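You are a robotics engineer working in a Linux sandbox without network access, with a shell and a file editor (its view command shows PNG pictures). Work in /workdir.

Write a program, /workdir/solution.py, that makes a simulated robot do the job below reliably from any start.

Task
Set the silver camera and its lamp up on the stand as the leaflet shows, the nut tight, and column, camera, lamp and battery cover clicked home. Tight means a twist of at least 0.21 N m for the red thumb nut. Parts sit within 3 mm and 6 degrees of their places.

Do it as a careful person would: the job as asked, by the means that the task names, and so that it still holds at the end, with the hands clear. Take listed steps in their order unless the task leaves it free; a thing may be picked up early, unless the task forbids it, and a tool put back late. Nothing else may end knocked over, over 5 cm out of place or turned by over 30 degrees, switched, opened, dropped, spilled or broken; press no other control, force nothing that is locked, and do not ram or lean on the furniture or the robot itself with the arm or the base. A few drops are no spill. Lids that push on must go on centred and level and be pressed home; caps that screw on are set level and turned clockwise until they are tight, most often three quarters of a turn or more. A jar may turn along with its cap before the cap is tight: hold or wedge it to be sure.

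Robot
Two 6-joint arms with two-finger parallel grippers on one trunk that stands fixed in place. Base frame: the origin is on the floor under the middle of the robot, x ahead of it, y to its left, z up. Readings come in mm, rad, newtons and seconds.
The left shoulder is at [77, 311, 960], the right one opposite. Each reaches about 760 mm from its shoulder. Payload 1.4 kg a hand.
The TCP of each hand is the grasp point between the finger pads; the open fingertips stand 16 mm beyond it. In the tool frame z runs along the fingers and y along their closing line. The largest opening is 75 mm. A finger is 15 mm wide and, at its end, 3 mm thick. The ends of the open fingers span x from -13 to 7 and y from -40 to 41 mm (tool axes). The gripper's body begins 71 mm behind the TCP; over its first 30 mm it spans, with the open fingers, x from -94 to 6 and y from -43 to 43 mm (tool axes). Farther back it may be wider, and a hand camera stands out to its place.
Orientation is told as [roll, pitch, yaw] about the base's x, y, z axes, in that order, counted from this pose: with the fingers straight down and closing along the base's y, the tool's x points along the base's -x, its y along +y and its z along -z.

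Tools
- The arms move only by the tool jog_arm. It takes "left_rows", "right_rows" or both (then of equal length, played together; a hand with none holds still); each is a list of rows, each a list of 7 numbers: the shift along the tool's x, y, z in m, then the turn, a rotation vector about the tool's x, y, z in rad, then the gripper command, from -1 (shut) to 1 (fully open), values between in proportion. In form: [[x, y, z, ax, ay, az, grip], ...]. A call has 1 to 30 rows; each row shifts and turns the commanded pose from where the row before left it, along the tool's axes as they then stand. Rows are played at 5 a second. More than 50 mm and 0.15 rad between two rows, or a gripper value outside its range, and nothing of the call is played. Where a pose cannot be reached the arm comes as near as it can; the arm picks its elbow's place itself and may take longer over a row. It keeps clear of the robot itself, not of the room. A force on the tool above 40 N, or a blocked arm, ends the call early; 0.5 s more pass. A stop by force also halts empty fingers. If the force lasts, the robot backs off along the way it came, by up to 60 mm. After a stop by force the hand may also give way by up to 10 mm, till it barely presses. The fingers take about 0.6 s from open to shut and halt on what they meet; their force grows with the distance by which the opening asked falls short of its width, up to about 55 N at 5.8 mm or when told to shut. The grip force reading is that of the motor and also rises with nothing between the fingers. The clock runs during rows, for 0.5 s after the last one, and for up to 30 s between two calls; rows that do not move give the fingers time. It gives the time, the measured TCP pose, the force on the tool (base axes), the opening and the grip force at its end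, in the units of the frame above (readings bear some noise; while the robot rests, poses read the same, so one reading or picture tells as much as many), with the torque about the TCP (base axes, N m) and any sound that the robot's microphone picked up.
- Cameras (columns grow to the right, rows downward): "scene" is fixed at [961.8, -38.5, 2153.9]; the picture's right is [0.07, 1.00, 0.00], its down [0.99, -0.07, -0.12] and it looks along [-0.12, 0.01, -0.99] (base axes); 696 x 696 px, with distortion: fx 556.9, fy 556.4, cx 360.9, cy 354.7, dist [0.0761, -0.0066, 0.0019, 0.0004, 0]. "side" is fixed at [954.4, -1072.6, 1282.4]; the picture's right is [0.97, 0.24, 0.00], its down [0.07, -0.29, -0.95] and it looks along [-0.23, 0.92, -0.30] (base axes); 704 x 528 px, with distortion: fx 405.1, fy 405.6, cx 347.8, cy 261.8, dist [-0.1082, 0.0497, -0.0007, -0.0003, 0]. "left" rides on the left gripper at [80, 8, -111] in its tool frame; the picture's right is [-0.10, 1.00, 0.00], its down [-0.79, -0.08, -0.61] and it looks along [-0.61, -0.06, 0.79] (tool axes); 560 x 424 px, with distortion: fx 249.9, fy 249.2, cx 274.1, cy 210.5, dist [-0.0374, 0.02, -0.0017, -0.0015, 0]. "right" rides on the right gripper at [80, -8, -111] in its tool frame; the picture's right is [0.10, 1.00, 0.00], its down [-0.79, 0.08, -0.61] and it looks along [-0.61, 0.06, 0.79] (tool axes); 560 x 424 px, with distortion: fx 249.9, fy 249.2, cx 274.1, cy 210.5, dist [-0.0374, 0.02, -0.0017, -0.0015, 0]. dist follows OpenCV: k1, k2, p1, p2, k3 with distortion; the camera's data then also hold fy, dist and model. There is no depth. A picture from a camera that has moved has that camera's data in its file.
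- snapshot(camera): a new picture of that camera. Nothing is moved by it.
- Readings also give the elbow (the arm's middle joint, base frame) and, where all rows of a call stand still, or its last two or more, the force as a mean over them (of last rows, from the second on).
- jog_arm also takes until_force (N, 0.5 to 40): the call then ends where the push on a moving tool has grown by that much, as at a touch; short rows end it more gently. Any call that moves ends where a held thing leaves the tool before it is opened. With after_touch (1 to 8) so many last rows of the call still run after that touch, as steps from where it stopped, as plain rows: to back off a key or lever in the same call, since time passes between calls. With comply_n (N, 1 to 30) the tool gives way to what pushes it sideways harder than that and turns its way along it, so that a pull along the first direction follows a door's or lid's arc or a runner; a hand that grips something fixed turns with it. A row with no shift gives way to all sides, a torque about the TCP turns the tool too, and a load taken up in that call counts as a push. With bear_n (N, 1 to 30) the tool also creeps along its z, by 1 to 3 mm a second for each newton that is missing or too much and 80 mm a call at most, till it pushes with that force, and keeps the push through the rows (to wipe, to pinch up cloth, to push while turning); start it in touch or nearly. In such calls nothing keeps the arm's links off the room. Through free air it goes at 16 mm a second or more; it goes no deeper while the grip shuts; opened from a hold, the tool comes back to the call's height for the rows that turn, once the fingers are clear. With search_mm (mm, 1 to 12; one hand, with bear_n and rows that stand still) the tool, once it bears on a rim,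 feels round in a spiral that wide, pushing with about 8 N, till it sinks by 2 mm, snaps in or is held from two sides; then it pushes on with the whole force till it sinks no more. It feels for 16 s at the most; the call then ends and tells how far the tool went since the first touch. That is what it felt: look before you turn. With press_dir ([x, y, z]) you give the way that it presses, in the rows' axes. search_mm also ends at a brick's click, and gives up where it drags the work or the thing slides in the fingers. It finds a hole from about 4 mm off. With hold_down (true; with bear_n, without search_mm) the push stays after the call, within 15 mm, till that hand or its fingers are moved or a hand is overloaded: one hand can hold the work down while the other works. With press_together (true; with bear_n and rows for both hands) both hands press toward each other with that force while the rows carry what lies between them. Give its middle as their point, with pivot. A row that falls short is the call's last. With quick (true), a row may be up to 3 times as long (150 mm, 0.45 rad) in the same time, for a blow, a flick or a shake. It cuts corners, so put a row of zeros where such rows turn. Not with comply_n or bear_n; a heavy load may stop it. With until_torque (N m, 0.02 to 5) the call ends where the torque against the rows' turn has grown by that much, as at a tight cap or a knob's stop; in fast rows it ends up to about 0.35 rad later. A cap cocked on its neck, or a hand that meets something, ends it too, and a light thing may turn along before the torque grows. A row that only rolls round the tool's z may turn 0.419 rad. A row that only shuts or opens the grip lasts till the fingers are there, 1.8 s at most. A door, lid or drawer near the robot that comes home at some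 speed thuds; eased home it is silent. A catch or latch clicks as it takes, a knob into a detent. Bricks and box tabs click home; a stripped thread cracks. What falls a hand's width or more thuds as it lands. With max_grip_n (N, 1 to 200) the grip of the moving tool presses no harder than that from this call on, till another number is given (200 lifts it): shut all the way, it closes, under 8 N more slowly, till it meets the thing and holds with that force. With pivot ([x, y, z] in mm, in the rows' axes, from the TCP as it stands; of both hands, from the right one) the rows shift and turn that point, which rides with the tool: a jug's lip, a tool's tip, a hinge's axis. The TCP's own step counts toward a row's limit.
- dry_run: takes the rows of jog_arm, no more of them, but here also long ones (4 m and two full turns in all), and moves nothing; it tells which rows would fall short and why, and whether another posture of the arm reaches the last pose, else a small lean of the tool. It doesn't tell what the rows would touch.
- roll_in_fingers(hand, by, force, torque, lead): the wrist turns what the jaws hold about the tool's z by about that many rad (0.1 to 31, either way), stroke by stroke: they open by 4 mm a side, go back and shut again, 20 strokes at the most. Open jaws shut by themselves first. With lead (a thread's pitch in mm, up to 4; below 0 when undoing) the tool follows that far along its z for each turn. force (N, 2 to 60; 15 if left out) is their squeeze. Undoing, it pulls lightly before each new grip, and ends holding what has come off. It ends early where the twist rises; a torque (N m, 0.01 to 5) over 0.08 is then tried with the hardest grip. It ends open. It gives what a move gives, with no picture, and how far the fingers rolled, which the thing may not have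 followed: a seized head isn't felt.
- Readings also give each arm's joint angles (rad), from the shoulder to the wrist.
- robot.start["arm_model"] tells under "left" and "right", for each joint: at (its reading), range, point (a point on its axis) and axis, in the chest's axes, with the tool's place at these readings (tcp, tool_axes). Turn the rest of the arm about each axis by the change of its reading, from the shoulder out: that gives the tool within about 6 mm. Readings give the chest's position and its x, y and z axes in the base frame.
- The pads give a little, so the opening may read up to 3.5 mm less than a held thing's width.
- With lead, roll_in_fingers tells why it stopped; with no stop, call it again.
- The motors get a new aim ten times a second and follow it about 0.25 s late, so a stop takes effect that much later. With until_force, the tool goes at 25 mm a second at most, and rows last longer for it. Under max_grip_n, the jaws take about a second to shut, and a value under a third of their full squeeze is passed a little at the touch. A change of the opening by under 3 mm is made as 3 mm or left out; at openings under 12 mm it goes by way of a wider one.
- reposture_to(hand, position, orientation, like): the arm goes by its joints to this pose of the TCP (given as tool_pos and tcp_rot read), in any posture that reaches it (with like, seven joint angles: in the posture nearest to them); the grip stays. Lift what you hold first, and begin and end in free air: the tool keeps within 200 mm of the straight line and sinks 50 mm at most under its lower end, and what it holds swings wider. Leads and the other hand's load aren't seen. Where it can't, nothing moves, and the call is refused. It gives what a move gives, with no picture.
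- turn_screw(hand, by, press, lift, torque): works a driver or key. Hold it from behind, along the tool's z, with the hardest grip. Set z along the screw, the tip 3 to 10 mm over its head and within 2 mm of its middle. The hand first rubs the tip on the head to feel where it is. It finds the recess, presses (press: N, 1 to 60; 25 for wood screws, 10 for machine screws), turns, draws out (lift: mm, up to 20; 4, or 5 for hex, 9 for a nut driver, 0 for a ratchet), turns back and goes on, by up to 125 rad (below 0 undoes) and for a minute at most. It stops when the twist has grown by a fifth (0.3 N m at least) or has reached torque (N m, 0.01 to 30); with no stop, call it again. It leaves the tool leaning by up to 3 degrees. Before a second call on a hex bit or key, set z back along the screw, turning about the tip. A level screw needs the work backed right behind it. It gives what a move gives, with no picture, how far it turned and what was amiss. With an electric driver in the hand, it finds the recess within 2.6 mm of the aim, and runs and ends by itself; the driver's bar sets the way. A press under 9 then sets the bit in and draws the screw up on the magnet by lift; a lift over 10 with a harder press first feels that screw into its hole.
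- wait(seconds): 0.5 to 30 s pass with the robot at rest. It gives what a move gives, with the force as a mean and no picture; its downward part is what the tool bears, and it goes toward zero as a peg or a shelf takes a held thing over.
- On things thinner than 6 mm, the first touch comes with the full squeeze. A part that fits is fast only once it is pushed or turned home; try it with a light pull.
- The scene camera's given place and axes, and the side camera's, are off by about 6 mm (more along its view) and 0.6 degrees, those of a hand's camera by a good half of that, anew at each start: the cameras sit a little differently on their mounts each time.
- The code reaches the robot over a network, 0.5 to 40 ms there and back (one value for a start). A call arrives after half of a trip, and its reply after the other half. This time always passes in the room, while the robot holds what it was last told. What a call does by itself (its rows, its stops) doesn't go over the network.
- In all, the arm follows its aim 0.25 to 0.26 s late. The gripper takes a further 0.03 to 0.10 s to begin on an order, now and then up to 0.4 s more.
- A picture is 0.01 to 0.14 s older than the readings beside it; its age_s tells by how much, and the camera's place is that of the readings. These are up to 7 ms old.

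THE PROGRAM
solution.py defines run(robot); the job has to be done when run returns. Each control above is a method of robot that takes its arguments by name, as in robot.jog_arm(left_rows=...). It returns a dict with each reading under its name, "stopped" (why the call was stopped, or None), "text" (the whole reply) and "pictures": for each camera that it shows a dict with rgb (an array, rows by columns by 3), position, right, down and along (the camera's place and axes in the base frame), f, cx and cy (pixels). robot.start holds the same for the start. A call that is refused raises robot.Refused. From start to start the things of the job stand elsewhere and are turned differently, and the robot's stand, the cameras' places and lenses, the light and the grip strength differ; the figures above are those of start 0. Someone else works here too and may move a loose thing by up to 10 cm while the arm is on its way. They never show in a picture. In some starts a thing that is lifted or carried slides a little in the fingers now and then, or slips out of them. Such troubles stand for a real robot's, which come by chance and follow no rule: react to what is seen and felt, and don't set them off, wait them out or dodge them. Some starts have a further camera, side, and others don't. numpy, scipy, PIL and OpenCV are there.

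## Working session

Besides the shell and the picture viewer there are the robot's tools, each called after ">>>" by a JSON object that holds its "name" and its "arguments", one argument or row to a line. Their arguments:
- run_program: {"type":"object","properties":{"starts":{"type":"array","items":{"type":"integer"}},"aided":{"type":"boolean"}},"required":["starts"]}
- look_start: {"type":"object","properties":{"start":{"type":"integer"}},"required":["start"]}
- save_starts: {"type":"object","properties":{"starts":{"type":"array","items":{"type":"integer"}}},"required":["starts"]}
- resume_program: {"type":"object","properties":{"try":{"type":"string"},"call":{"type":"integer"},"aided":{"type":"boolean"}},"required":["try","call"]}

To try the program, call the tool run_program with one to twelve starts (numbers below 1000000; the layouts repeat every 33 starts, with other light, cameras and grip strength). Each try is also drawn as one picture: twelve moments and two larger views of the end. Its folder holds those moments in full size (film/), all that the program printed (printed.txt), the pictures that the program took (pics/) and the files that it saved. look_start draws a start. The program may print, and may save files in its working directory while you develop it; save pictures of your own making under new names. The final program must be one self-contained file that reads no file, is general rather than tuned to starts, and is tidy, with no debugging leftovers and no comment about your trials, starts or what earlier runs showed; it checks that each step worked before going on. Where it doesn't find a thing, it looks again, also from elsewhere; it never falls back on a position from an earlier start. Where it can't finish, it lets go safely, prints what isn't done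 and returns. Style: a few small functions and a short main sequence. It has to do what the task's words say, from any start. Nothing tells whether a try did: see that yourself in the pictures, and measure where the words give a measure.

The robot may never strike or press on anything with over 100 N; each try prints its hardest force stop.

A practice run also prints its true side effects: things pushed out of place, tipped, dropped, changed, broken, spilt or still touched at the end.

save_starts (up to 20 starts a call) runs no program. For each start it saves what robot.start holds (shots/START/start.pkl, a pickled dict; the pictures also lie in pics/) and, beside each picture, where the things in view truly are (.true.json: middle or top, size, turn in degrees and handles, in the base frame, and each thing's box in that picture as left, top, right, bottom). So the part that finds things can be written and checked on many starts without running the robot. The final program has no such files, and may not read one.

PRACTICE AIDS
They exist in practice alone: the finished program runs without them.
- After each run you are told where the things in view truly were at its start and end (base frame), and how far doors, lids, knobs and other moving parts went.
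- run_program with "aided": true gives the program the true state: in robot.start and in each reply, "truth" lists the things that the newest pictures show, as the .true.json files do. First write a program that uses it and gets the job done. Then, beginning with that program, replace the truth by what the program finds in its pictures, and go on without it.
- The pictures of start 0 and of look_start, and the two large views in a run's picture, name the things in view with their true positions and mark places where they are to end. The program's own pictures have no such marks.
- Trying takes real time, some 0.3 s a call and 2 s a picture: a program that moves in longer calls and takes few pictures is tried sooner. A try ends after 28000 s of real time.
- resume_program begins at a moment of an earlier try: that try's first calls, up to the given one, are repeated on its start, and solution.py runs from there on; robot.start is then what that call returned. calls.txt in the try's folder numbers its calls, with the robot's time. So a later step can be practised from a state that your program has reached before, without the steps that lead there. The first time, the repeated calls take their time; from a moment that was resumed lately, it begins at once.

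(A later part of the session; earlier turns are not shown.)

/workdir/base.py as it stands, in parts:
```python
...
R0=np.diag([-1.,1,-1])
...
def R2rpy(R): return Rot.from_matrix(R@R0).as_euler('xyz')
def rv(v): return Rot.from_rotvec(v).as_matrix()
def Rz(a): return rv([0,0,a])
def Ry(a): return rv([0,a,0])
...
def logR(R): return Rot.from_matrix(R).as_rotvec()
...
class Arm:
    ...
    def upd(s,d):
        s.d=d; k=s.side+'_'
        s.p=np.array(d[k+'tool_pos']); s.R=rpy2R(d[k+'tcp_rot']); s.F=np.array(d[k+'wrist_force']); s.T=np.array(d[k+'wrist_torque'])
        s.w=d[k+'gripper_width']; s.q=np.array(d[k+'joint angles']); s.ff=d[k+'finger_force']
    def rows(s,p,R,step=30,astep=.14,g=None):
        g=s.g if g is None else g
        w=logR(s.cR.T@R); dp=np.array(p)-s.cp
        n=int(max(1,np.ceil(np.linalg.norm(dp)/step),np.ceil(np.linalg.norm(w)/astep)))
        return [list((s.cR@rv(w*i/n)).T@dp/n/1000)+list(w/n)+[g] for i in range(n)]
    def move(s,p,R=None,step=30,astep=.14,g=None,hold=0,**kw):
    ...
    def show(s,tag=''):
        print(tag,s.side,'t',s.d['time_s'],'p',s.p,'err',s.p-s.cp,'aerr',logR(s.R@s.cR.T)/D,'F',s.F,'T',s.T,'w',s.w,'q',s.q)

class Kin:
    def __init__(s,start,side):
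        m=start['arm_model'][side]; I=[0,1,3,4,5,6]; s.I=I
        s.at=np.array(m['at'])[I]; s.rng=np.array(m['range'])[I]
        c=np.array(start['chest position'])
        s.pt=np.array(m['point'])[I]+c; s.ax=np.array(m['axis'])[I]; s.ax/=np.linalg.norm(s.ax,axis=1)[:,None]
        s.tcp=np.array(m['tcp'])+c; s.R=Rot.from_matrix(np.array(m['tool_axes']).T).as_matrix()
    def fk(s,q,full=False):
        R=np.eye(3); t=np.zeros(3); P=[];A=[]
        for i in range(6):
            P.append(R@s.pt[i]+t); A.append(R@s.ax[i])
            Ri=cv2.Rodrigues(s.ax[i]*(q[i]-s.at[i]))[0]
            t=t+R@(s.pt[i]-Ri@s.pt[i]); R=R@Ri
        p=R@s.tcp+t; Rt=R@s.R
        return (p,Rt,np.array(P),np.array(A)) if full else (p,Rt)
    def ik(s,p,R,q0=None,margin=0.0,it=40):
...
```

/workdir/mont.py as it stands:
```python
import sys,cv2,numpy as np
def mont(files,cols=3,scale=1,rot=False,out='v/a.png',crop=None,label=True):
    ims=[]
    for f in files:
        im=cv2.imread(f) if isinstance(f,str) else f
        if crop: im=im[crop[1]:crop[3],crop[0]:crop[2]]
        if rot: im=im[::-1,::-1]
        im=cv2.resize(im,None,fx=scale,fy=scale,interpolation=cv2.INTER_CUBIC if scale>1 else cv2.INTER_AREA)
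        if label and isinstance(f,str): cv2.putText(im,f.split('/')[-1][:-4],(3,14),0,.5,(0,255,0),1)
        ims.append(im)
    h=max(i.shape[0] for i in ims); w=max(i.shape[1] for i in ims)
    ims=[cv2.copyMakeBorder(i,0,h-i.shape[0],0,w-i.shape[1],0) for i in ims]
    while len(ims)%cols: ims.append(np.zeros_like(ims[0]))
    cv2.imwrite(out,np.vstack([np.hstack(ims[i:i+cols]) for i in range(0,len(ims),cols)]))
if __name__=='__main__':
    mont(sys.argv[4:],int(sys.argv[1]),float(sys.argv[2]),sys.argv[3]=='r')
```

```bash
cd /workdir; head -8 runs/005_start0/printed.txt; cat > solution.py <<'E'
import sys; sys.path.insert(0,'/workdir')
from base import *
def run(robot):
    sys.stdout=open('log.txt','w')
    L=Arm(robot,'left'); K=Kin(robot.start,'left')
    n=np.array([-np.sin(47*D),-np.cos(47*D),0]); u=np.array([np.cos(47*D),-np.sin(47*D),0])
    c=np.array([655,529,893.])+n*10
    up=np.array([0,0,np.cos(27*D)])-n*np.sin(27*D); nn=n*np.cos(27*D)+[0,0,np.sin(27*D)]
    print(robot.dry_run(left_rows=[[0,0,0,0,0,0,1]]))
    print(robot.dry_run(left_rows=[[-.5,0,0,0,0,0,1]]))
    L.move([330,420,1000],Rz(30*D)@Ry(-20*D)@R0); L.show()
    for row,cols in [(75,[-150,-50,50,150]),(-10,[150,50,-50,-150]),(-95,[-150,-50,50,150])]:
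      for du in cols:
        t=c+du*u+row*up
        p=t+up*50+nn*48
        for tilt in range(38,80,4):
          R=Rz(38*D)@Ry(-tilt*D)@R0
          q,e=K.ik(p,R,L.q[K.I],margin=.1)
          if e<.5: break
        print(tilt,q,e)
        if e>.5: continue
        d=L.move(p,R,hold=2,step=20); L.show()
        robot.snapshot(camera='left')
    sys.stdout.flush()
E
```

```text
 left t 1.6 p [327.9 419.6 997.9] err [-2.1 -0.4 -2.1] aerr [-0.92  1.46 -2.76] F [3.3 1.7 2.6] T [-0.03  0.06 -0.08] w 75.0 q [-0.42 -0.04  0.    1.79  1.08  1.59  0.06]
(array([-0.58,  1.08,  0.08,  1.31,  1.68,  0.13]), np.float64(18.318406047974282))
 left t 5.0 p [ 527.4  606.7 1043. ] err [-15.24 -22.63  12.38] aerr [ 0.33 -1.31 -2.93] F [-2.6 -2.3 -0.2] T [ 0.06 -0.04 -0.06] w 75.0 q [-0.57  0.92  0.    0.31  1.23  1.65  0.11]
(array([-0.4 ,  0.93,  0.43,  1.1 ,  1.78,  0.28]), np.float64(36.953038444665985))
 left t 6.0 p [ 530.5  594.7 1034.5] err [-80.34  38.51   3.88] aerr [-0.53  0.32 -2.35] F [-2.2 -0.8 -0.1] T [ 0.04 -0.04 -0.06] w 75.0 q [-0.54  0.94  0.    0.29  1.26  1.67  0.14]
(array([-0.24,  0.97,  0.43,  1.06,  1.88,  0.4 ]), np.float64(68.18159760964124))
 left t 7.0 p [ 540.   580.9 1028.5] err [-139.04   97.84   -2.12] aerr [-0.84  0.73 -2.42] F [-1.5 -0.8 -0.4] T [ 0.02 -0.08 -0.04] w 75.0 q [-0.51  0.96  0.    0.28  1.27  1.69  0.16]
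(array([-0.1 ,  1.01,  0.43,  1.01,  1.95,  0.5 ]), np.float64(109.66260922218625))
```

>>> {"name": "run_program", "arguments": {
  "starts": [0]
}}

```text
start 0: the program ran to its end; ended at 29 s after 27 calls; force stops 0; side effects: none; picture: runs/006_start0/film.png
truly, at the start (base frame, mm): photo stand foot middle [577.0, 52.0, 782.0], turned -91.0 degrees; camera bracket middle [431.0, 65.0, 782.0], turned -122.0 degrees; green battery middle [392.0, -198.0, 785.0], turned -26.0 degrees; green battery middle [556.0, -68.0, 785.0], turned 138.0 degrees; amber filter middle [467.0, -158.0, 807.0], turned -93.0 degrees; white diffuser middle [467.0, -248.0, 816.0], turned -93.0 degrees; square column middle [549.0, -147.0, 831.0], turned -93.0 degrees; red thumb nut middle [418.0, 255.0, 768.0], turned 34.0 degrees; silver camera middle [581.0, 198.0, 782.0], turned 173.0 degrees; black photo lamp middle [492.0, 290.0, 795.0], turned -90.0 degrees; blue battery cover middle [486.0, 208.0, 766.0], turned 82.0 degrees; camera parts holder middle [502.0, -205.0, 771.0], turned -93.0 degrees; bracket rest middle [430.0, 48.0, 767.0], turned -99.0 degrees; photo stand leaflet middle [655.0, 529.0, 893.0], turned -47.0 degrees
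truly, at the end (base frame, mm): photo stand foot middle [577.0, 52.0, 782.0], turned -91.0 degrees; camera bracket middle [431.0, 65.0, 782.0], turned -122.0 degrees; green battery middle [392.0, -198.0, 785.0], turned -26.0 degrees; green battery middle [556.0, -68.0, 785.0], turned 138.0 degrees; amber filter middle [467.0, -158.0, 807.0], turned -93.0 degrees; white diffuser middle [467.0, -248.0, 816.0], turned -93.0 degrees; square column middle [549.0, -147.0, 831.0], turned -93.0 degrees; red thumb nut middle [418.0, 255.0, 768.0], turned 34.0 degrees; silver camera middle [581.0, 198.0, 782.0], turned 173.0 degrees; black photo lamp middle [492.0, 290.0, 795.0], turned -90.0 degrees; blue battery cover middle [486.0, 208.0, 766.0], turned 82.0 degrees; photo stand leaflet middle [655.0, 529.0, 893.0], turned -47.0 degrees; side plate middle [810.0, 240.0, 789.0], turned -25.0 degrees; side plate middle [810.0, 240.0, 782.0], turned 2.0 degrees; side plate middle [810.0, 240.0, 776.0], turned 21.0 degrees; side plate middle [810.0, 240.0, 770.0], turned -23.0 degrees
```

```bash
cd /workdir; R=$(ls -d runs/* | tail -1); cat $R/log.txt | cut -c1-400;  python3 mont.py 4 0.9 r $(ls $R/pics/*left.png | tail -n +2)
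```

```text
{'stopped': None, 'text': 'every row is in reach', 'every row is in reach': '', 'pictures': {}}
{'stopped': None, 'text': 'left hand would fall short: row 1 (row 1: joint 4 at its end (1 is at the shoulder); short by 346.0 mm and 0.0 rad; no clear posture reaches the last pose from here)', 'left hand would fall short': 'row 1 (row 1: joint 4 at its end (1 is at the shoulder); short by 346.0 mm and 0.0 rad; no clear posture reaches the last pose from here)', 'pictures': {}}
 left t 1.7 p [327.8 419.8 998. ] err [-2.2 -0.2 -2. ] aerr [-0.95  1.51 -2.54] F [3.4 1.8 2.6] T [-0.03  0.05 -0.08] w 75.0 q [-0.42 -0.04  0.    1.79  1.08  1.59  0.06]
46 [-0.59  0.92  0.46  0.96  1.62  0.05] 0.04070750851606008
 left t 5.8 p [ 560.1  638.9 1043.5] err [ 4.49 -2.52 17.33] aerr [ 0.9  -2.22 -0.61] F [-2.6 -2.4 -0.3] T [-0.04 -0.09 -0.01] w 75.0 q [-0.59  0.92  0.    0.41  0.97  1.61  0.05]
54 [-0.4   0.84  0.7   0.68  1.78  0.16] 0.011545866262388902
 left t 7.9 p [ 625.3  567.8 1005.9] err [  1.49  -0.48 -20.27] aerr [-0.97  2.39 -1.15] F [8. 4. 3.] T [-0.02  0.04 -0.1 ] w 75.0 q [-0.4   0.89  0.    0.67  0.7   1.77  0.14]
62 [-0.22  0.99  0.51  0.6   1.96  0.22] 0.017013206960982644
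 left t 10.2 p [ 686.6  493.1 1030.5] err [-5.41 -2.05  4.33] aerr [-0.41  0.85 -1.15] F [-7.6 -1.6 -2. ] T [-0.03  0.07 -0.11] w 75.0 q [-0.22  0.96  0.    0.54  0.61  1.94  0.21]
78 [-0.05  1.17  0.41  0.25  2.17  0.15] 0.0405117496731747
 left t 12.3 p [ 757.2  419.3 1039.2] err [-3.01 -2.71 13.03] aerr [-0.93 -0.68 -0.81] F [-5.6  0.3  0.3] T [-0.05  0.07 -0.06] w 75.0 q [-0.05  1.13  0.    0.42  0.27  2.15  0.16]
62 [-0.03  1.17  0.47  0.52  2.12  0.33] 0.03438539246754712
 left t 14.4 p [733.1 403.1 968.9] err [ 1.11  7.41 18.47] aerr [ 0.72 -1.61  0.55] F [-3.  -0.1  0.2] T [ 0.07 -0.08 -0.01] w 75.0 q [-0.04  1.17  0.    0.41  0.54  2.13  0.32]
46 [-0.21  1.07  0.49  0.84  1.89  0.33] 0.04953998946638195
 left t 16.5 p [665.  472.  924.8] err [  1.21   3.17 -25.63] aerr [-0.08  1.81  0.53] F [ 2.3 -0.2 -0.6] T [ 0.04 -0.04  0.01] w 75.0 q [-0.21  1.12  0.    0.47  0.83  1.9   0.33]
38 [-0.39  0.92  0.7   0.87  1.74  0.21] 0.018948554008758313
 left t 18.5 p [598.6 544.9 934.4] err [  3.01   2.94 -16.03] aerr [-0.29  0.66  1.04] F [6.5 2.1 0.8] T [ 0.04 -0.06  0.07] w 75.0 q [-0.39  0.96  0.    0.69  0.86  1.75  0.23]
38 [-0.58  0.74  1.02  0.72  1.62  0.06] 0.04126116357168453
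 left t 20.5 p [526.2 614.8 933.2] err [ -1.19  -0.3  -17.23] aerr [-1.25  2.1   1.03] F [7.3 4.1 1.3] T [-0.03  0.04  0.09] w 75.0 q [-0.58  0.79  0.    0.99  0.74  1.63  0.08]
38 [-0.57  0.63  1.52  0.33  1.63  0.07] 0.01058723755075206
 left t 22.4 p [494.  589.2 859.4] err [ -5.17   0.42 -15.3 ] aerr [-1.24  2.1   0.63] F [ 4.   2.7 -0.8] T [-0.01  0.05  0.02] w 75.0 q [-0.57  0.66  0.    1.51  0.35  1.63  0.08]
38 [-0.37  0.74  1.33  0.44  1.75  0.24] 0.010089627070148724
 left t 24.4 p [567.5 514.2 880.9] err [ 0.13 -1.45  6.2 ] aerr [ 0.06 -0.88 -1.09] F [-6.6 -1.1 -0.1] T [-0.01 -0.06 -0.04] w 75.0 q [-0.37  0.72  0.    1.34  0.43  1.74  0.22]
38 [-0.19  0.97  0.9   0.66  1.85  0.38] 0.004125834544049336
 left t 26.6 p [635.8 440.9 884.6] err [ 0.23 -1.61  9.9 ] aerr [-0.16 -1.05 -1.13] F [-9.1 -1.5 -0.9] T [ 0.   -0.01 -0.08] w 75.0 q [-0.19  0.94  0.    0.93  0.65  1.84  0.37]
50 [-0.01  1.16  0.63  0.59  2.05  0.45] 0.030733586923449775
 left t 28.6 p [697.8 366.9 882.7] err [-5.97 -2.48  8.  ] aerr [-0.56  0.92 -1.37] F [-10.5   1.   -0.6] T [-0.03  0.06 -0.08] w 75.0 q [-0.02  1.12  0.    0.67  0.6   2.03  0.44]
```

View /workdir/v/a.png

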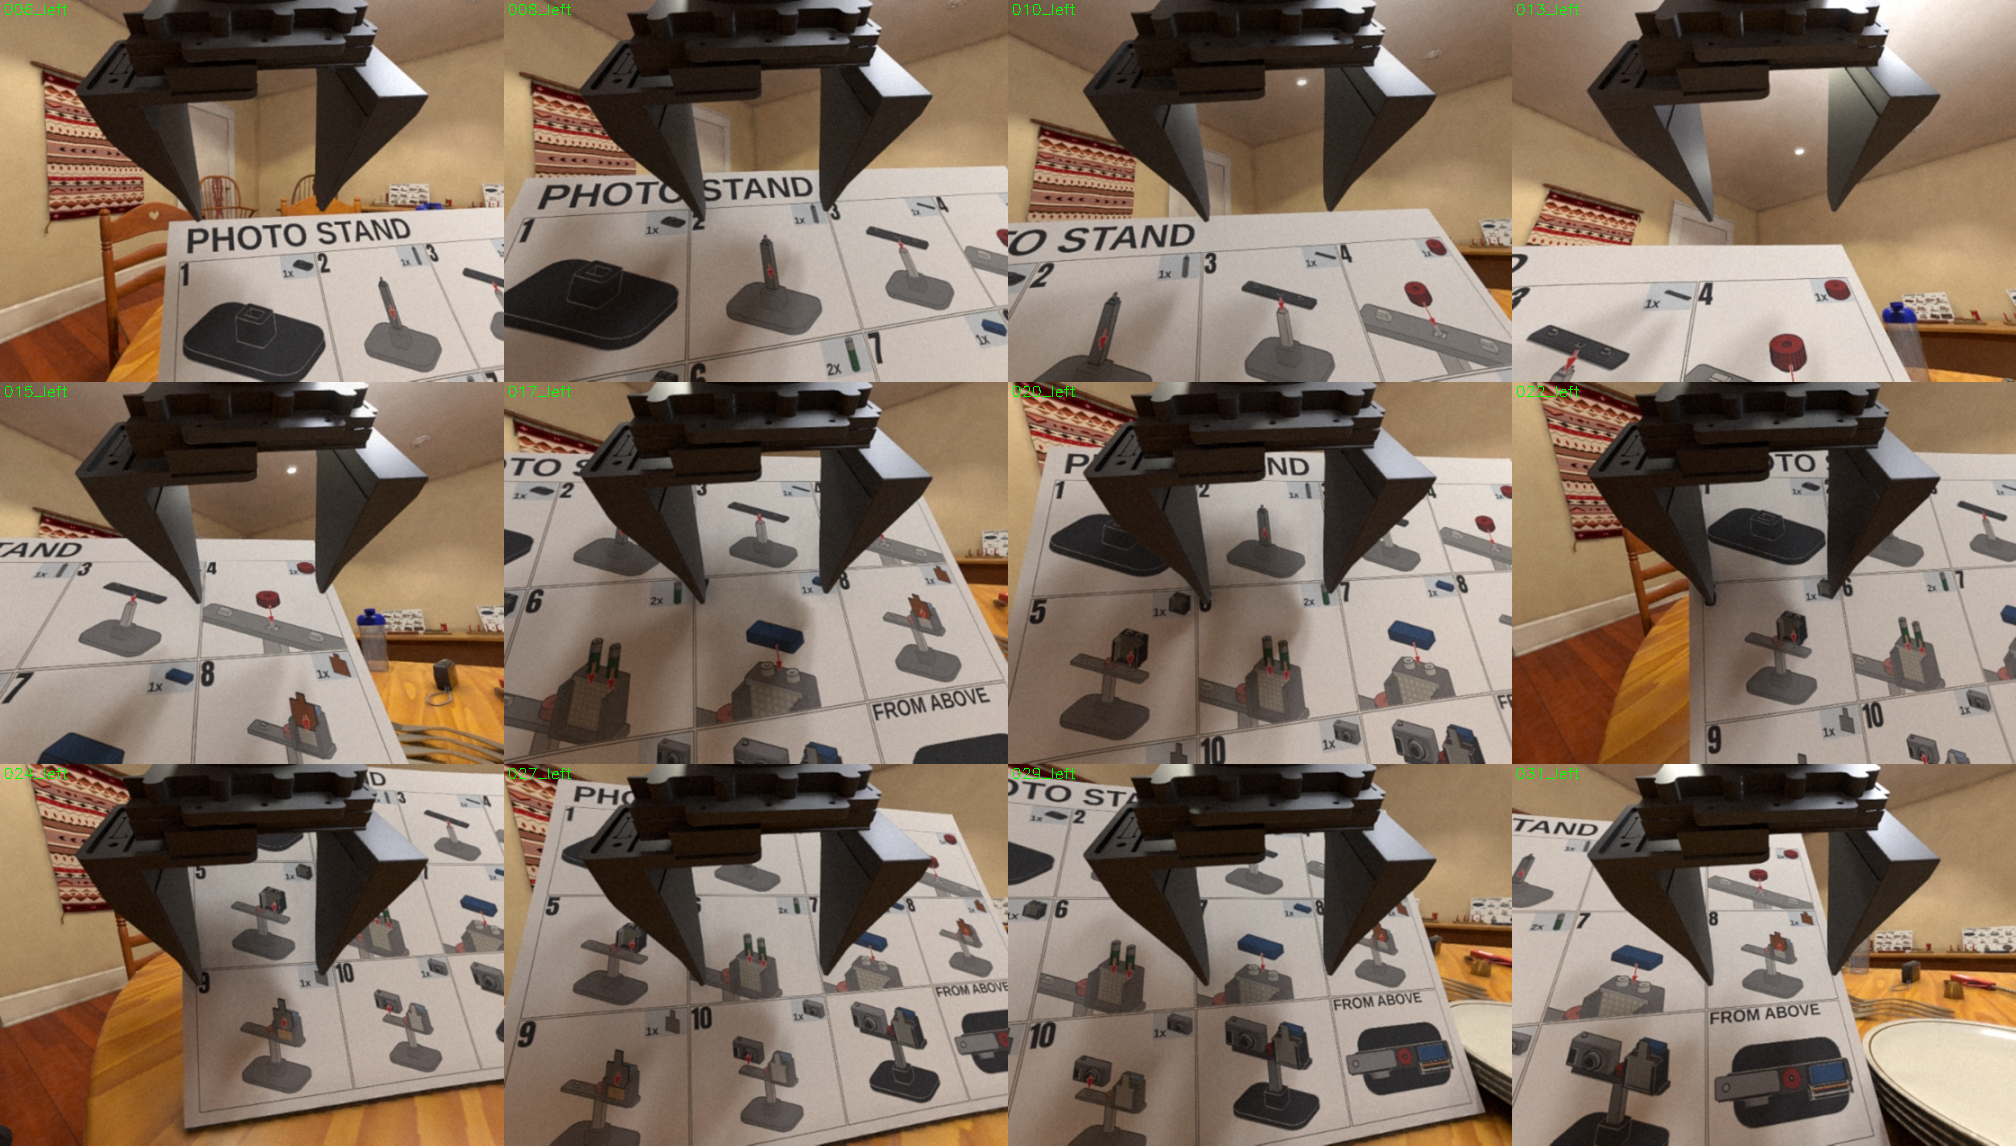

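```bash
cd /workdir; python3 -c "
from mont import *
def c(n,x0,y0,w,h):
    im=cv2.imread(f'runs/006_start0/pics/{n:03d}_left.png')[::-1,::-1][y0:y0+h,x0:x0+w]
    return cv2.convertScaleAbs(cv2.resize(im,(600,600),interpolation=cv2.INTER_CUBIC),alpha=1.5)
mont([c(31,35,264,160,160),c(31,210,264,160,160),c(20,55,240,160,160),c(17,20,240,160,160),c(27,210,260,150,150),c(24,220,240,160,160)],3)
"
```

```text
(no output)
```

View /workdir/v/a.png

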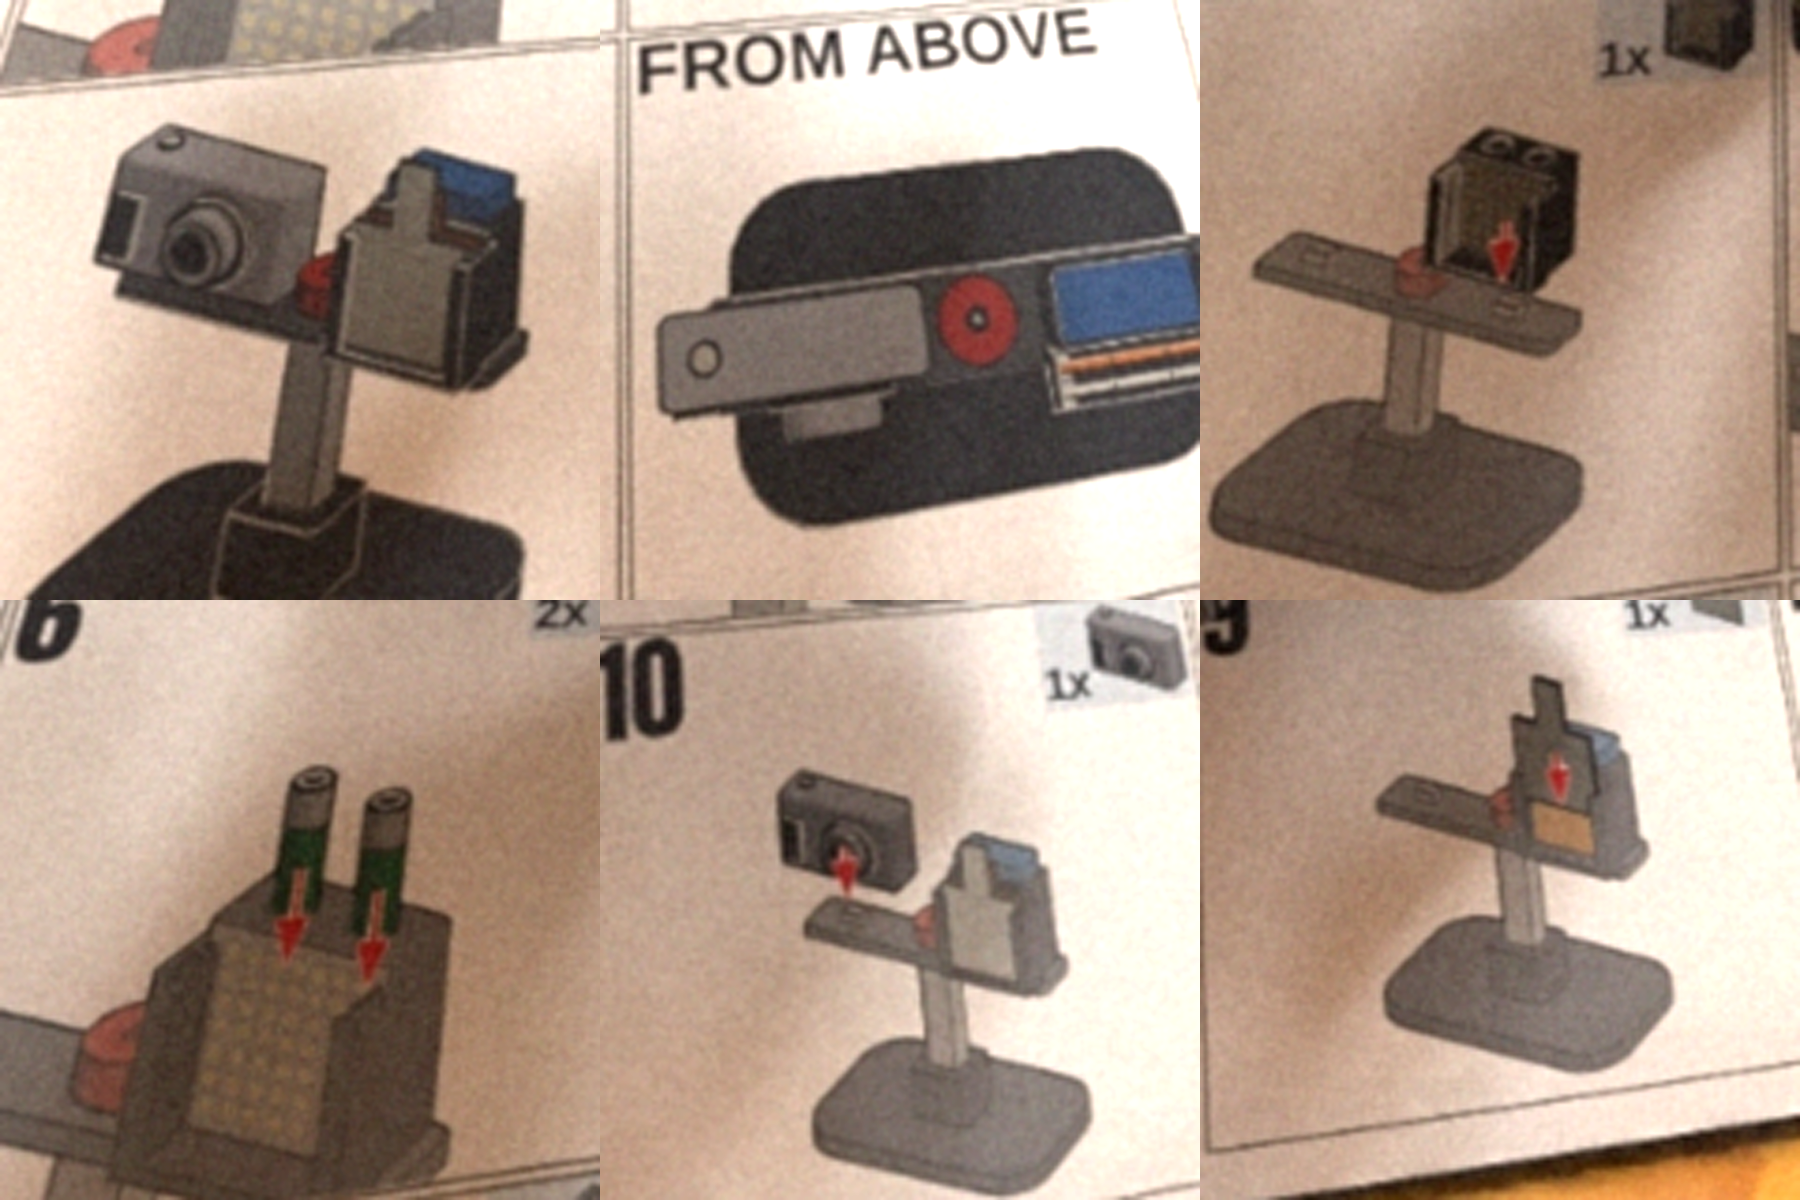

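```bash
cd /workdir; cat > solution.py <<'E'
import sys; sys.path.insert(0,'/workdir')
from base import *
def run(robot):
    sys.stdout=open('log.txt','w')
    out=[]
    for side in ['left','right']:
        A=Arm(robot,side); K=Kin(robot.start,side); sg=1 if side=='left' else -1
        p=np.array([430,sg*200,960.]); R=Rz(-sg*.2)@Ry(-20*D)@R0
        d=robot.reposture_to(hand=side,position=list(p),orientation=list(R2rpy(R))); A.upd(d); A.cp=p; A.cR=R; A.show(); print(d['text'])
        q0,e=K.ik(p,R,A.q[K.I])
        def go(q):
            p,R=K.fk(q); d=A.move(p,R); qm=K.ik(A.p,A.R,A.q[K.I])[0]
            out.append((side,q.copy(),A.q[K.I],A.p,A.R,A.F,A.T,d['time_s']))
        seq=[.08]+list(np.arange(.07,-.085,-.01))+list(np.arange(-.07,.085,.01))+[0]
        for j in range(6):
            for a in seq:
                q=q0.copy(); q[j]+=a; go(q)
    pickle.dump((out,robot.start['arm_model']),open('sys.pkl','wb'))
    sys.stdout.flush()
E
cat > plot.py <<'E'
import cv2,numpy as np
def plot(series,W=500,H=300,title=''):
    im=np.full((H,W,3),255,np.uint8)
    X=np.concatenate([np.asarray(s[0],float) for s in series]);Y=np.concatenate([np.asarray(s[1],float) for s in series])
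    x0,x1,y0,y1=X.min(),X.max()+1e-9,Y.min(),Y.max()+1e-9
    f=lambda x,y:(int(50+(x-x0)/(x1-x0)*(W-60)),int(H-20-(y-y0)/(y1-y0)*(H-40)))
    for t in np.linspace(0,1,5):
        y=y0+t*(y1-y0);x=x0+t*(x1-x0)
        cv2.line(im,f(x0,y),f(x1,y),(220,220,220));cv2.putText(im,'%.3g'%y,(0,f(x0,y)[1]),0,.35,0)
        cv2.line(im,f(x,y0),f(x,y1),(220,220,220));cv2.putText(im,'%.3g'%x,(f(x,y0)[0]-10,H-5),0,.35,0)
    for s,c in zip(series,[(255,0,0),(0,0,255),(0,150,0),(0,0,0),(200,0,200),(0,150,200)]*5):
        P=[f(x,y) for x,y in zip(s[0],s[1])]
        if len(s)<3: cv2.polylines(im,[np.array(P)],False,c,1,cv2.LINE_AA)
        for p in P: cv2.circle(im,p,2,c,-1)
    cv2.putText(im,title,(60,12),0,.45,0)
    return im
E
```

```text
(no output)
```

>>> {"name": "run_program", "arguments": {
  "starts": [1]
}}

```text
start 1: the program ran to its end; ended at 309 s after 410 calls; force stops 0; side effects: none; picture: runs/007_start1/film.png
truly, at the start (base frame, mm): photo stand foot middle [527.0, 48.0, 782.0], turned -92.0 degrees; camera bracket middle [385.0, 112.0, 782.0], turned -90.0 degrees; green battery middle [557.0, -115.0, 785.0], turned -173.0 degrees; green battery middle [438.0, -43.0, 785.0], turned 59.0 degrees; amber filter middle [373.0, -135.0, 807.0], turned -84.0 degrees; white diffuser middle [386.0, -224.0, 816.0], turned -84.0 degrees; square column middle [452.0, -111.0, 831.0], turned -84.0 degrees; red thumb nut middle [351.0, 323.0, 768.0], turned -83.0 degrees; silver camera middle [532.0, 220.0, 782.0], turned 7.0 degrees; black photo lamp middle [431.0, 281.0, 795.0], turned -100.0 degrees; blue battery cover middle [348.0, 414.0, 766.0], turned -109.0 degrees; bracket rest middle [385.0, 112.0, 767.0], turned -90.0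 degrees; camera parts holder middle [414.0, -176.0, 771.0], turned -84.0 degrees; blue washing bowl middle [540.0, -430.0, 801.0], turned 0.0 degrees
truly, at the end (base frame, mm): photo stand foot middle [527.0, 48.0, 782.0], turned -92.0 degrees; camera bracket middle [385.0, 112.0, 782.0], turned -90.0 degrees; green battery middle [557.0, -115.0, 785.0], turned -173.0 degrees; green battery middle [438.0, -43.0, 785.0], turned 59.0 degrees; amber filter middle [373.0, -135.0, 807.0], turned -84.0 degrees; white diffuser middle [386.0, -224.0, 816.0], turned -84.0 degrees; square column middle [452.0, -111.0, 831.0], turned -84.0 degrees; red thumb nut middle [351.0, 323.0, 768.0], turned -83.0 degrees; silver camera middle [532.0, 220.0, 782.0], turned 7.0 degrees; black photo lamp middle [431.0, 281.0, 795.0], turned -100.0 degrees; blue battery cover middle [348.0, 414.0, 766.0], turned -109.0 degrees; camera parts holder middle [414.0, -176.0, 771.0], turned -84.0 degrees; bracket rest middle [385.0, 112.0, 767.0], turned -90.0 degrees; blue washing bowl middle [540.0, -430.0, 801.0], turned 0.0 degrees; side plate middle [760.0, 240.0, 789.0], turned -25.0 degrees; glass cake dome middle [770.0, -80.0, 862.0], turned 0.0 degrees
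```

```bash
cd /workdir; R=$(ls -d runs/* | tail -1); head -22 $R/log.txt | cut -c1-400; python3 -c "
from base import *; from plot import *; from mont import *
out,m=pickle.load(open('$R/sys.pkl','rb'))
K={s:Kin({'arm_model':m,'chest position':[0,0.1,960.1]},s) for s in ['left','right']}
n=len(out)//12; ims=[]
for j in range(6):
    ser=[]
    for k in range(2):
        o=out[(k*6+j)*n:(k*6+j+1)*n]
        c=np.array([x[1][j] for x in o]); mm=np.array([x[2][j] for x in o])
        ser.append((c-c[-1],mm-c))
    ims.append(plot(ser,title='j%d'%j))
mont(ims,3)
for k in range(2):
  o=out[k*6*n:(k+1)*6*n]
  E=[];T=[]
  for s,qc,qm,p,R,F,Tq,t in o:
    pp,RR,P,A=K[s].fk(qm,True); J=np.vstack([np.cross(A,pp-P).T/1000,A.T]); T.append(J.T@np.r_[F,Tq]); E.append(qm-qc)
  E=np.array(E);T=np.array(T)
  for j in range(6):
    a=np.polyfit(E[:,j],T[:,j],1); print(s,j,a,np.std(T[:,j]-np.polyval(a,E[:,j])))
"
```

```text
 left t 1.0 p [413.2 200.2 957.4] err [-16.8   0.2  -2.6] aerr [-0.44  3.51  3.04] F [-3.9  1.5 -0.5] T [-0.08  0.07  0.05] w 74.9 q [0.27 0.26 0.   1.61 0.98 1.59 0.12]
time_s: 1.0
left_tool_pos: [413.2, 200.2, 957.4]
left_tcp_rot: [-0.019, -0.29, -0.141]
left_wrist_force: [-3.9, 1.5, -0.5]
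left_wrist_torque: [-0.08, 0.07, 0.05]
left_gripper_width: 74.9
left_finger_force: 0.0
left_joint angles: [0.269, 0.262, 0.0, 1.609, 0.981, 1.588, 0.122]
left_elbow: [145.0, 277.0, 1214.9]
right_tool_pos: [315.6, -106.0, 977.5]
right_tcp_rot: [0.004, -0.002, 0.012]
right_wrist_force: [0.5, -1.2, -0.5]
right_wrist_torque: [0.03, -0.05, -0.01]
right_gripper_width: 74.9
right_finger_force: 0.0
right_joint angles: [0.574, 0.326, 0.0, 1.456, 1.358, 1.569, 0.562]
right_elbow: [147.8, -242.9, 1210.1]
chest position: [-0.0, 0.2, 960.1]
chest axes: [[1.0, 0.0, 0.0], [0.0, 1.0, -0.0001], [0.0, 0.0001, 1.0]]
 right t 156.1 p [ 421.5 -201.2  950.2] err [-8.5 -1.2 -9.8] aerr [ 0.09  4.09 -3.7 ] F [4.5 0.5 1.1] T [ 0.03  0.07 -0.02] w 74.9 q [0.26 0.3  0.   1.58 0.98 1.59 0.13]
time_s: 156.1
left 0 [24.69  0.01] 0.19828891873289364
left 1 [3.19 0.26] 0.3317566389464807
left 2 [60.67 -0.2 ] 0.46266057368921687
left 3 [9.71 0.03] 0.46845632679927657
left 4 [ 2.64 -0.04] 0.0977114456310943
left 5 [2.83 0.01] 0.03496880804462454
right 0 [24.52 -0.03] 0.20469599036418618
right 1 [1.37 0.06] 0.4280550531219812
right 2 [65.02 -0.34] 0.4406705114004095
right 3 [ 3.79 -0.21] 0.4892094214955364
right 4 [ 3.43 -0.  ] 0.10020806762528975
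right 5 [2.75 0.  ] 0.036790113422383225
```

View /workdir/v/a.png

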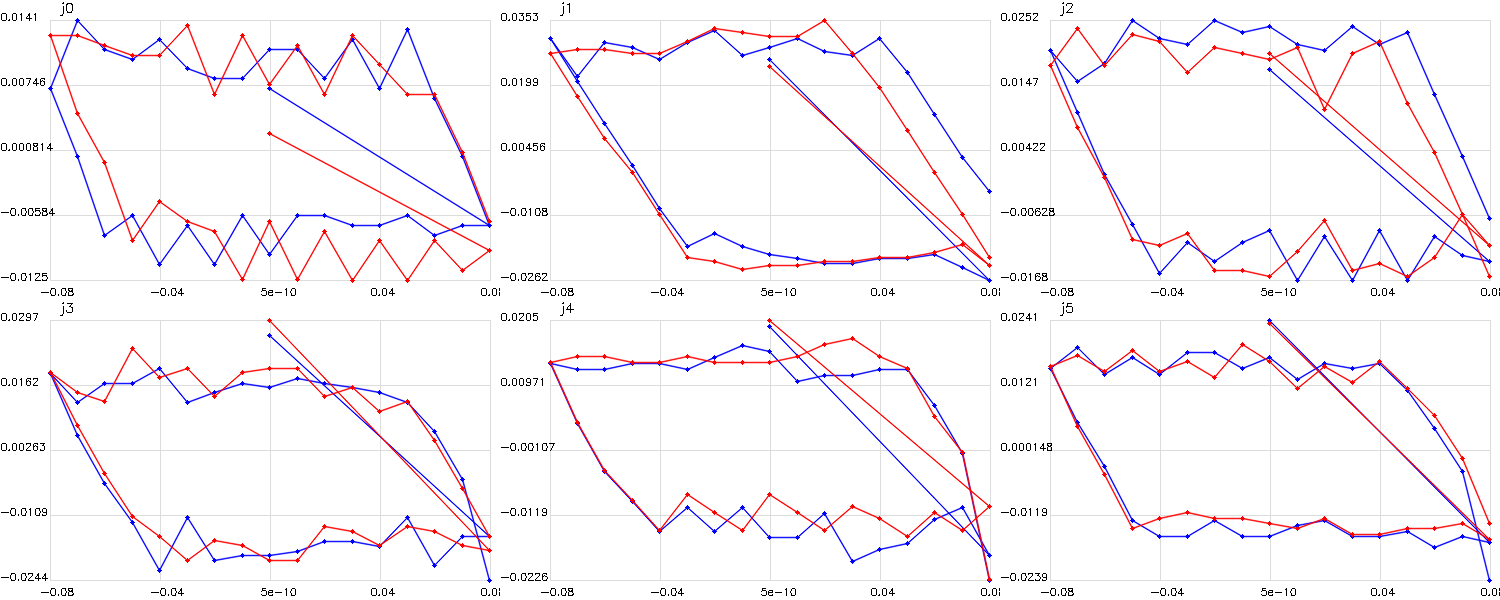

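```bash
cd /workdir; cat >> base.py <<'E'

LAG=np.array([.009,.025,.017,.018,.014,.015])
CAMP={'left':np.array([80,8,-111.]),'right':np.array([80,-8,-111.])}
class Hand(Arm):
    def __init__(s,robot,side):
        s.K=Kin(robot.start,side); Arm.__init__(s,robot,side); s.qc=s.qm.copy(); s.home=s.qm.copy()
    def upd(s,d):
        Arm.upd(s,d); s.qm=s.K.ik(s.p,s.R,s.q[s.K.I])[0]
    def path(s,qs,g=None,hold=0,**kw):
        g=s.g if g is None else g; s.g=g; rows=[]
        for q in qs:
            p,R=s.K.fk(q); rows+=s.rows(p,R,45,.145); s.cp,s.cR=p,R
        rows+=[[0]*6+[g]]*hold
        for i in range(0,len(rows),30):
            d=s.r.jog_arm(**{s.side+'_rows':[[float(x) for x in r] for r in rows[i:i+30]]},**kw); s.upd(d)
            if d['stopped'] or 'reach' in d['text']: print('STOP',d['stopped'],[l for l in d['text'].split('\n') if 'reach' in l])
            if 'sound' in d['text'] or 'heard' in d['text']: print([l for l in d['text'].split('\n') if 'sound' in l or 'heard' in l])
        s.qc=np.array(qs[-1]); return d
    def goto(s,p,R,step=25,g=None,hold=1,fix=1,**kw):
        p=np.array(p,float); p0,R1=s.p,s.R; w=logR(R1.T@R)
        n=int(max(1,np.ceil(np.linalg.norm(p-p0)/step),np.ceil(np.linalg.norm(w)/.12)))
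        q=s.qm; qs=[]; lag=s.qc-s.qm; 
        for i in range(1,n+1):
            q1,e=s.K.ik(p0+(p-p0)*i/n,R1@rv(w*i/n),q,margin=.04)
            lag=np.clip(lag+(q1-q)*6,-LAG,LAG); q=q1; qs.append(q+lag)
        if e>1: print('IK',e,q)
        d=s.path(qs,g,hold,**kw)
        for _ in range(fix):
            e=q-s.qm
            d=s.path([np.where(abs(e)>.004,q+LAG*np.sign(e),s.qc)],hold=1)
        s.err=p-s.p; return d
    def grip(s,g,**kw): return s.path([s.qc],g,hold=3,**kw)
    def reach(s,p,R,margin=.08): return s.K.ik(np.array(p,float),R,s.qm,margin=margin)[1]<.5
    def snap(s): return s.r.snapshot(camera=s.side)['pictures'][s.side]
    def view(s,t,az,tilt,dist=170,off=22):
        R=Rz(az*D)@Ry(-tilt*D)@R0; a=(37.6-off)*D
        p=np.array(t)-R@(CAMP[s.side]+dist*np.array([-np.sin(a),0,np.cos(a)]))
        return p,R
def thing(tr,name): return [t for t in tr if t['name']==name]
E
cat > solution.py <<'E'
import sys; sys.path.insert(0,'/workdir')
from base import *
def run(robot):
    sys.stdout=open('log.txt','w')
    L=Hand(robot,'left'); Rr=Hand(robot,'right'); tr=robot.start['truth']
    if isinstance(tr,dict): tr=tr['things']
    k=0
    for H,names in [(L,['black photo lamp','silver camera','blue battery cover','red thumb nut','camera bracket','photo stand foot']),(Rr,['square column','amber filter','white diffuser','photo stand foot','camera bracket'])]:
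        for n in names:
            t=np.array(thing(tr,n)[0]['centre']); top=thing(tr,n)[0]['foot_top_z'][1]; t[2]=top-10
            b=np.degrees(np.arctan2(t[1]-H.K.pt[0][1],t[0]-60))
            for az,tilt,off in [(b-70,0,15),(b,0,30),(b,30,15),(b+70,0,15)]:
                for dist in range(150,300,10):
                    p,R=H.view(t,az,tilt,dist,off)
                    if p[2]>max(top+30,860 if H is L else 925): break
                if not H.reach(p,R): print('no',n,az,tilt); continue
                H.goto(p,R,fix=0); H.show(n); H.snap()
        H.goto([280,H.K.pt[0][1]*1.4,980],R0)
    sys.stdout.flush()
E
```

```text
(no output)
```

>>> {"name": "run_program", "arguments": {
  "starts": [0],
  "aided": true
}}

```text
start 0: the program ran to its end; ended at 93 s after 52 calls; force stops 0; side effects: none; picture: runs/008_start0/film.png
truly, at the start (base frame, mm): photo stand foot middle [577.0, 52.0, 782.0], turned -91.0 degrees; camera bracket middle [431.0, 65.0, 782.0], turned -122.0 degrees; green battery middle [392.0, -198.0, 785.0], turned -26.0 degrees; green battery middle [556.0, -68.0, 785.0], turned 138.0 degrees; amber filter middle [467.0, -158.0, 807.0], turned -93.0 degrees; white diffuser middle [467.0, -248.0, 816.0], turned -93.0 degrees; square column middle [549.0, -147.0, 831.0], turned -93.0 degrees; red thumb nut middle [418.0, 255.0, 768.0], turned 34.0 degrees; silver camera middle [581.0, 198.0, 782.0], turned 173.0 degrees; black photo lamp middle [492.0, 290.0, 795.0], turned -90.0 degrees; blue battery cover middle [486.0, 208.0, 766.0], turned 82.0 degrees; camera parts holder middle [502.0, -205.0, 771.0], turned -93.0 degrees; bracket rest middle [430.0, 48.0, 767.0], turned -99.0 degrees; photo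 stand leaflet middle [655.0, 529.0, 893.0], turned -47.0 degrees
truly, at the end (base frame, mm): photo stand foot middle [577.0, 52.0, 782.0], turned -91.0 degrees; camera bracket middle [431.0, 65.0, 782.0], turned -122.0 degrees; green battery middle [392.0, -198.0, 785.0], turned -26.0 degrees; green battery middle [556.0, -68.0, 785.0], turned 138.0 degrees; amber filter middle [467.0, -158.0, 807.0], turned -93.0 degrees; white diffuser middle [467.0, -248.0, 816.0], turned -93.0 degrees; square column middle [549.0, -147.0, 831.0], turned -93.0 degrees; red thumb nut middle [418.0, 255.0, 768.0], turned 34.0 degrees; silver camera middle [581.0, 198.0, 782.0], turned 173.0 degrees; black photo lamp middle [492.0, 290.0, 795.0], turned -90.0 degrees; blue battery cover middle [486.0, 208.0, 766.0], turned 82.0 degrees; blue washing bowl middle [590.0, -430.0, 801.0], turned 0.0 degrees; camera parts holder middle [502.0, -205.0, 771.0], turned -93.0 degrees; photo stand leaflet middle [655.0, 529.0, 893.0], turned -47.0 degrees
```

```bash
cd /workdir; R=$(ls -d runs/* | tail -1); echo $R; cut -c1-130 $R/log.txt | grep -v "^no" | head -12; grep -c . $R/log.txt; grep "STOP\|IK" $R/log.txt;  python3 mont.py 4 0.9 r $(ls $R/pics/*left.png | tail -n +2 | head -16)
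```

```text
runs/008_start0
black photo lamp left t 3.4 p [486.4 269.9 862.7] err [-0.85  2.01  3.25] aerr [ 0.36 -0.94  1.31] F [-5.5  0.9  0. ] T [ 0.03 -0.
black photo lamp left t 6.7 p [488.1 283.8 858.7] err [-2.33 -3.76 -8.87] aerr [ 0.06  2.   -1.67] F [ 3.9 -0.8 -0.3] T [ 0.    0.
black photo lamp left t 9.8 p [502.9 303.6 865.3] err [-0.67  1.59  5.08] aerr [ 1.   -0.89 -1.47] F [-7.4 -0.4 -0.1] T [ 0.07  0.
silver camera left t 13.5 p [536.6 196.4 859.1] err [ -1.37   4.33 -14.08] aerr [0.26 2.14 1.6 ] F [ 6.7 -1.6 -0.4] T [0.01 0.07 0
blue battery cover left t 16.7 p [474.7 214.5 863.7] err [-1.11  0.2   4.65] aerr [-1.17 -0.5   1.72] F [-5.7  1.4 -0.6] T [-0.04 
blue battery cover left t 19.9 p [403.4 215.8 864.8] err [-1.05 -0.08 -4.74] aerr [ 0.17  1.72 -1.04] F [ 4.  -0.1  0.1] T [-0.01 
blue battery cover left t 23.1 p [487.8 199.  863. ] err [0.3  0.88 4.29] aerr [ 0.77 -1.04 -1.5 ] F [-6.2  1.3 -0.2] T [ 0.06 -0.
red thumb nut left t 28.1 p [407.8 259.6 867. ] err [-1.23  3.69 -5.  ] aerr [0.76 1.5  1.95] F [ 4.4 -0.6  0. ] T [0.02 0.05 0.06
red thumb nut left t 31.4 p [466.7 242.4 863.4] err [-0.9  -3.73  4.78] aerr [-0.99 -1.13 -1.52] F [-4.6  0.4 -0.7] T [-0.04  0.  
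red thumb nut left t 33.5 p [343.8 254.8 866. ] err [-0.26 -0.51  0.18] aerr [-0.06  1.05 -0.44] F [3.3 1.5 0.2] T [-0.01  0.1  -0
red thumb nut left t 36.7 p [418.4 245.  866.4] err [-2.76  0.44  2.01] aerr [ 0.65 -0.78 -1.3 ] F [-4.7  0.7  0.2] T [ 0.06 -0.05
camera bracket left t 42.8 p [420.8  67.5 864.2] err [-0.61  3.52  7.17] aerr [-0.37 -0.29  1.64] F [-2.1  3.2  0.9] T [ 0.01 -0.0
44
```

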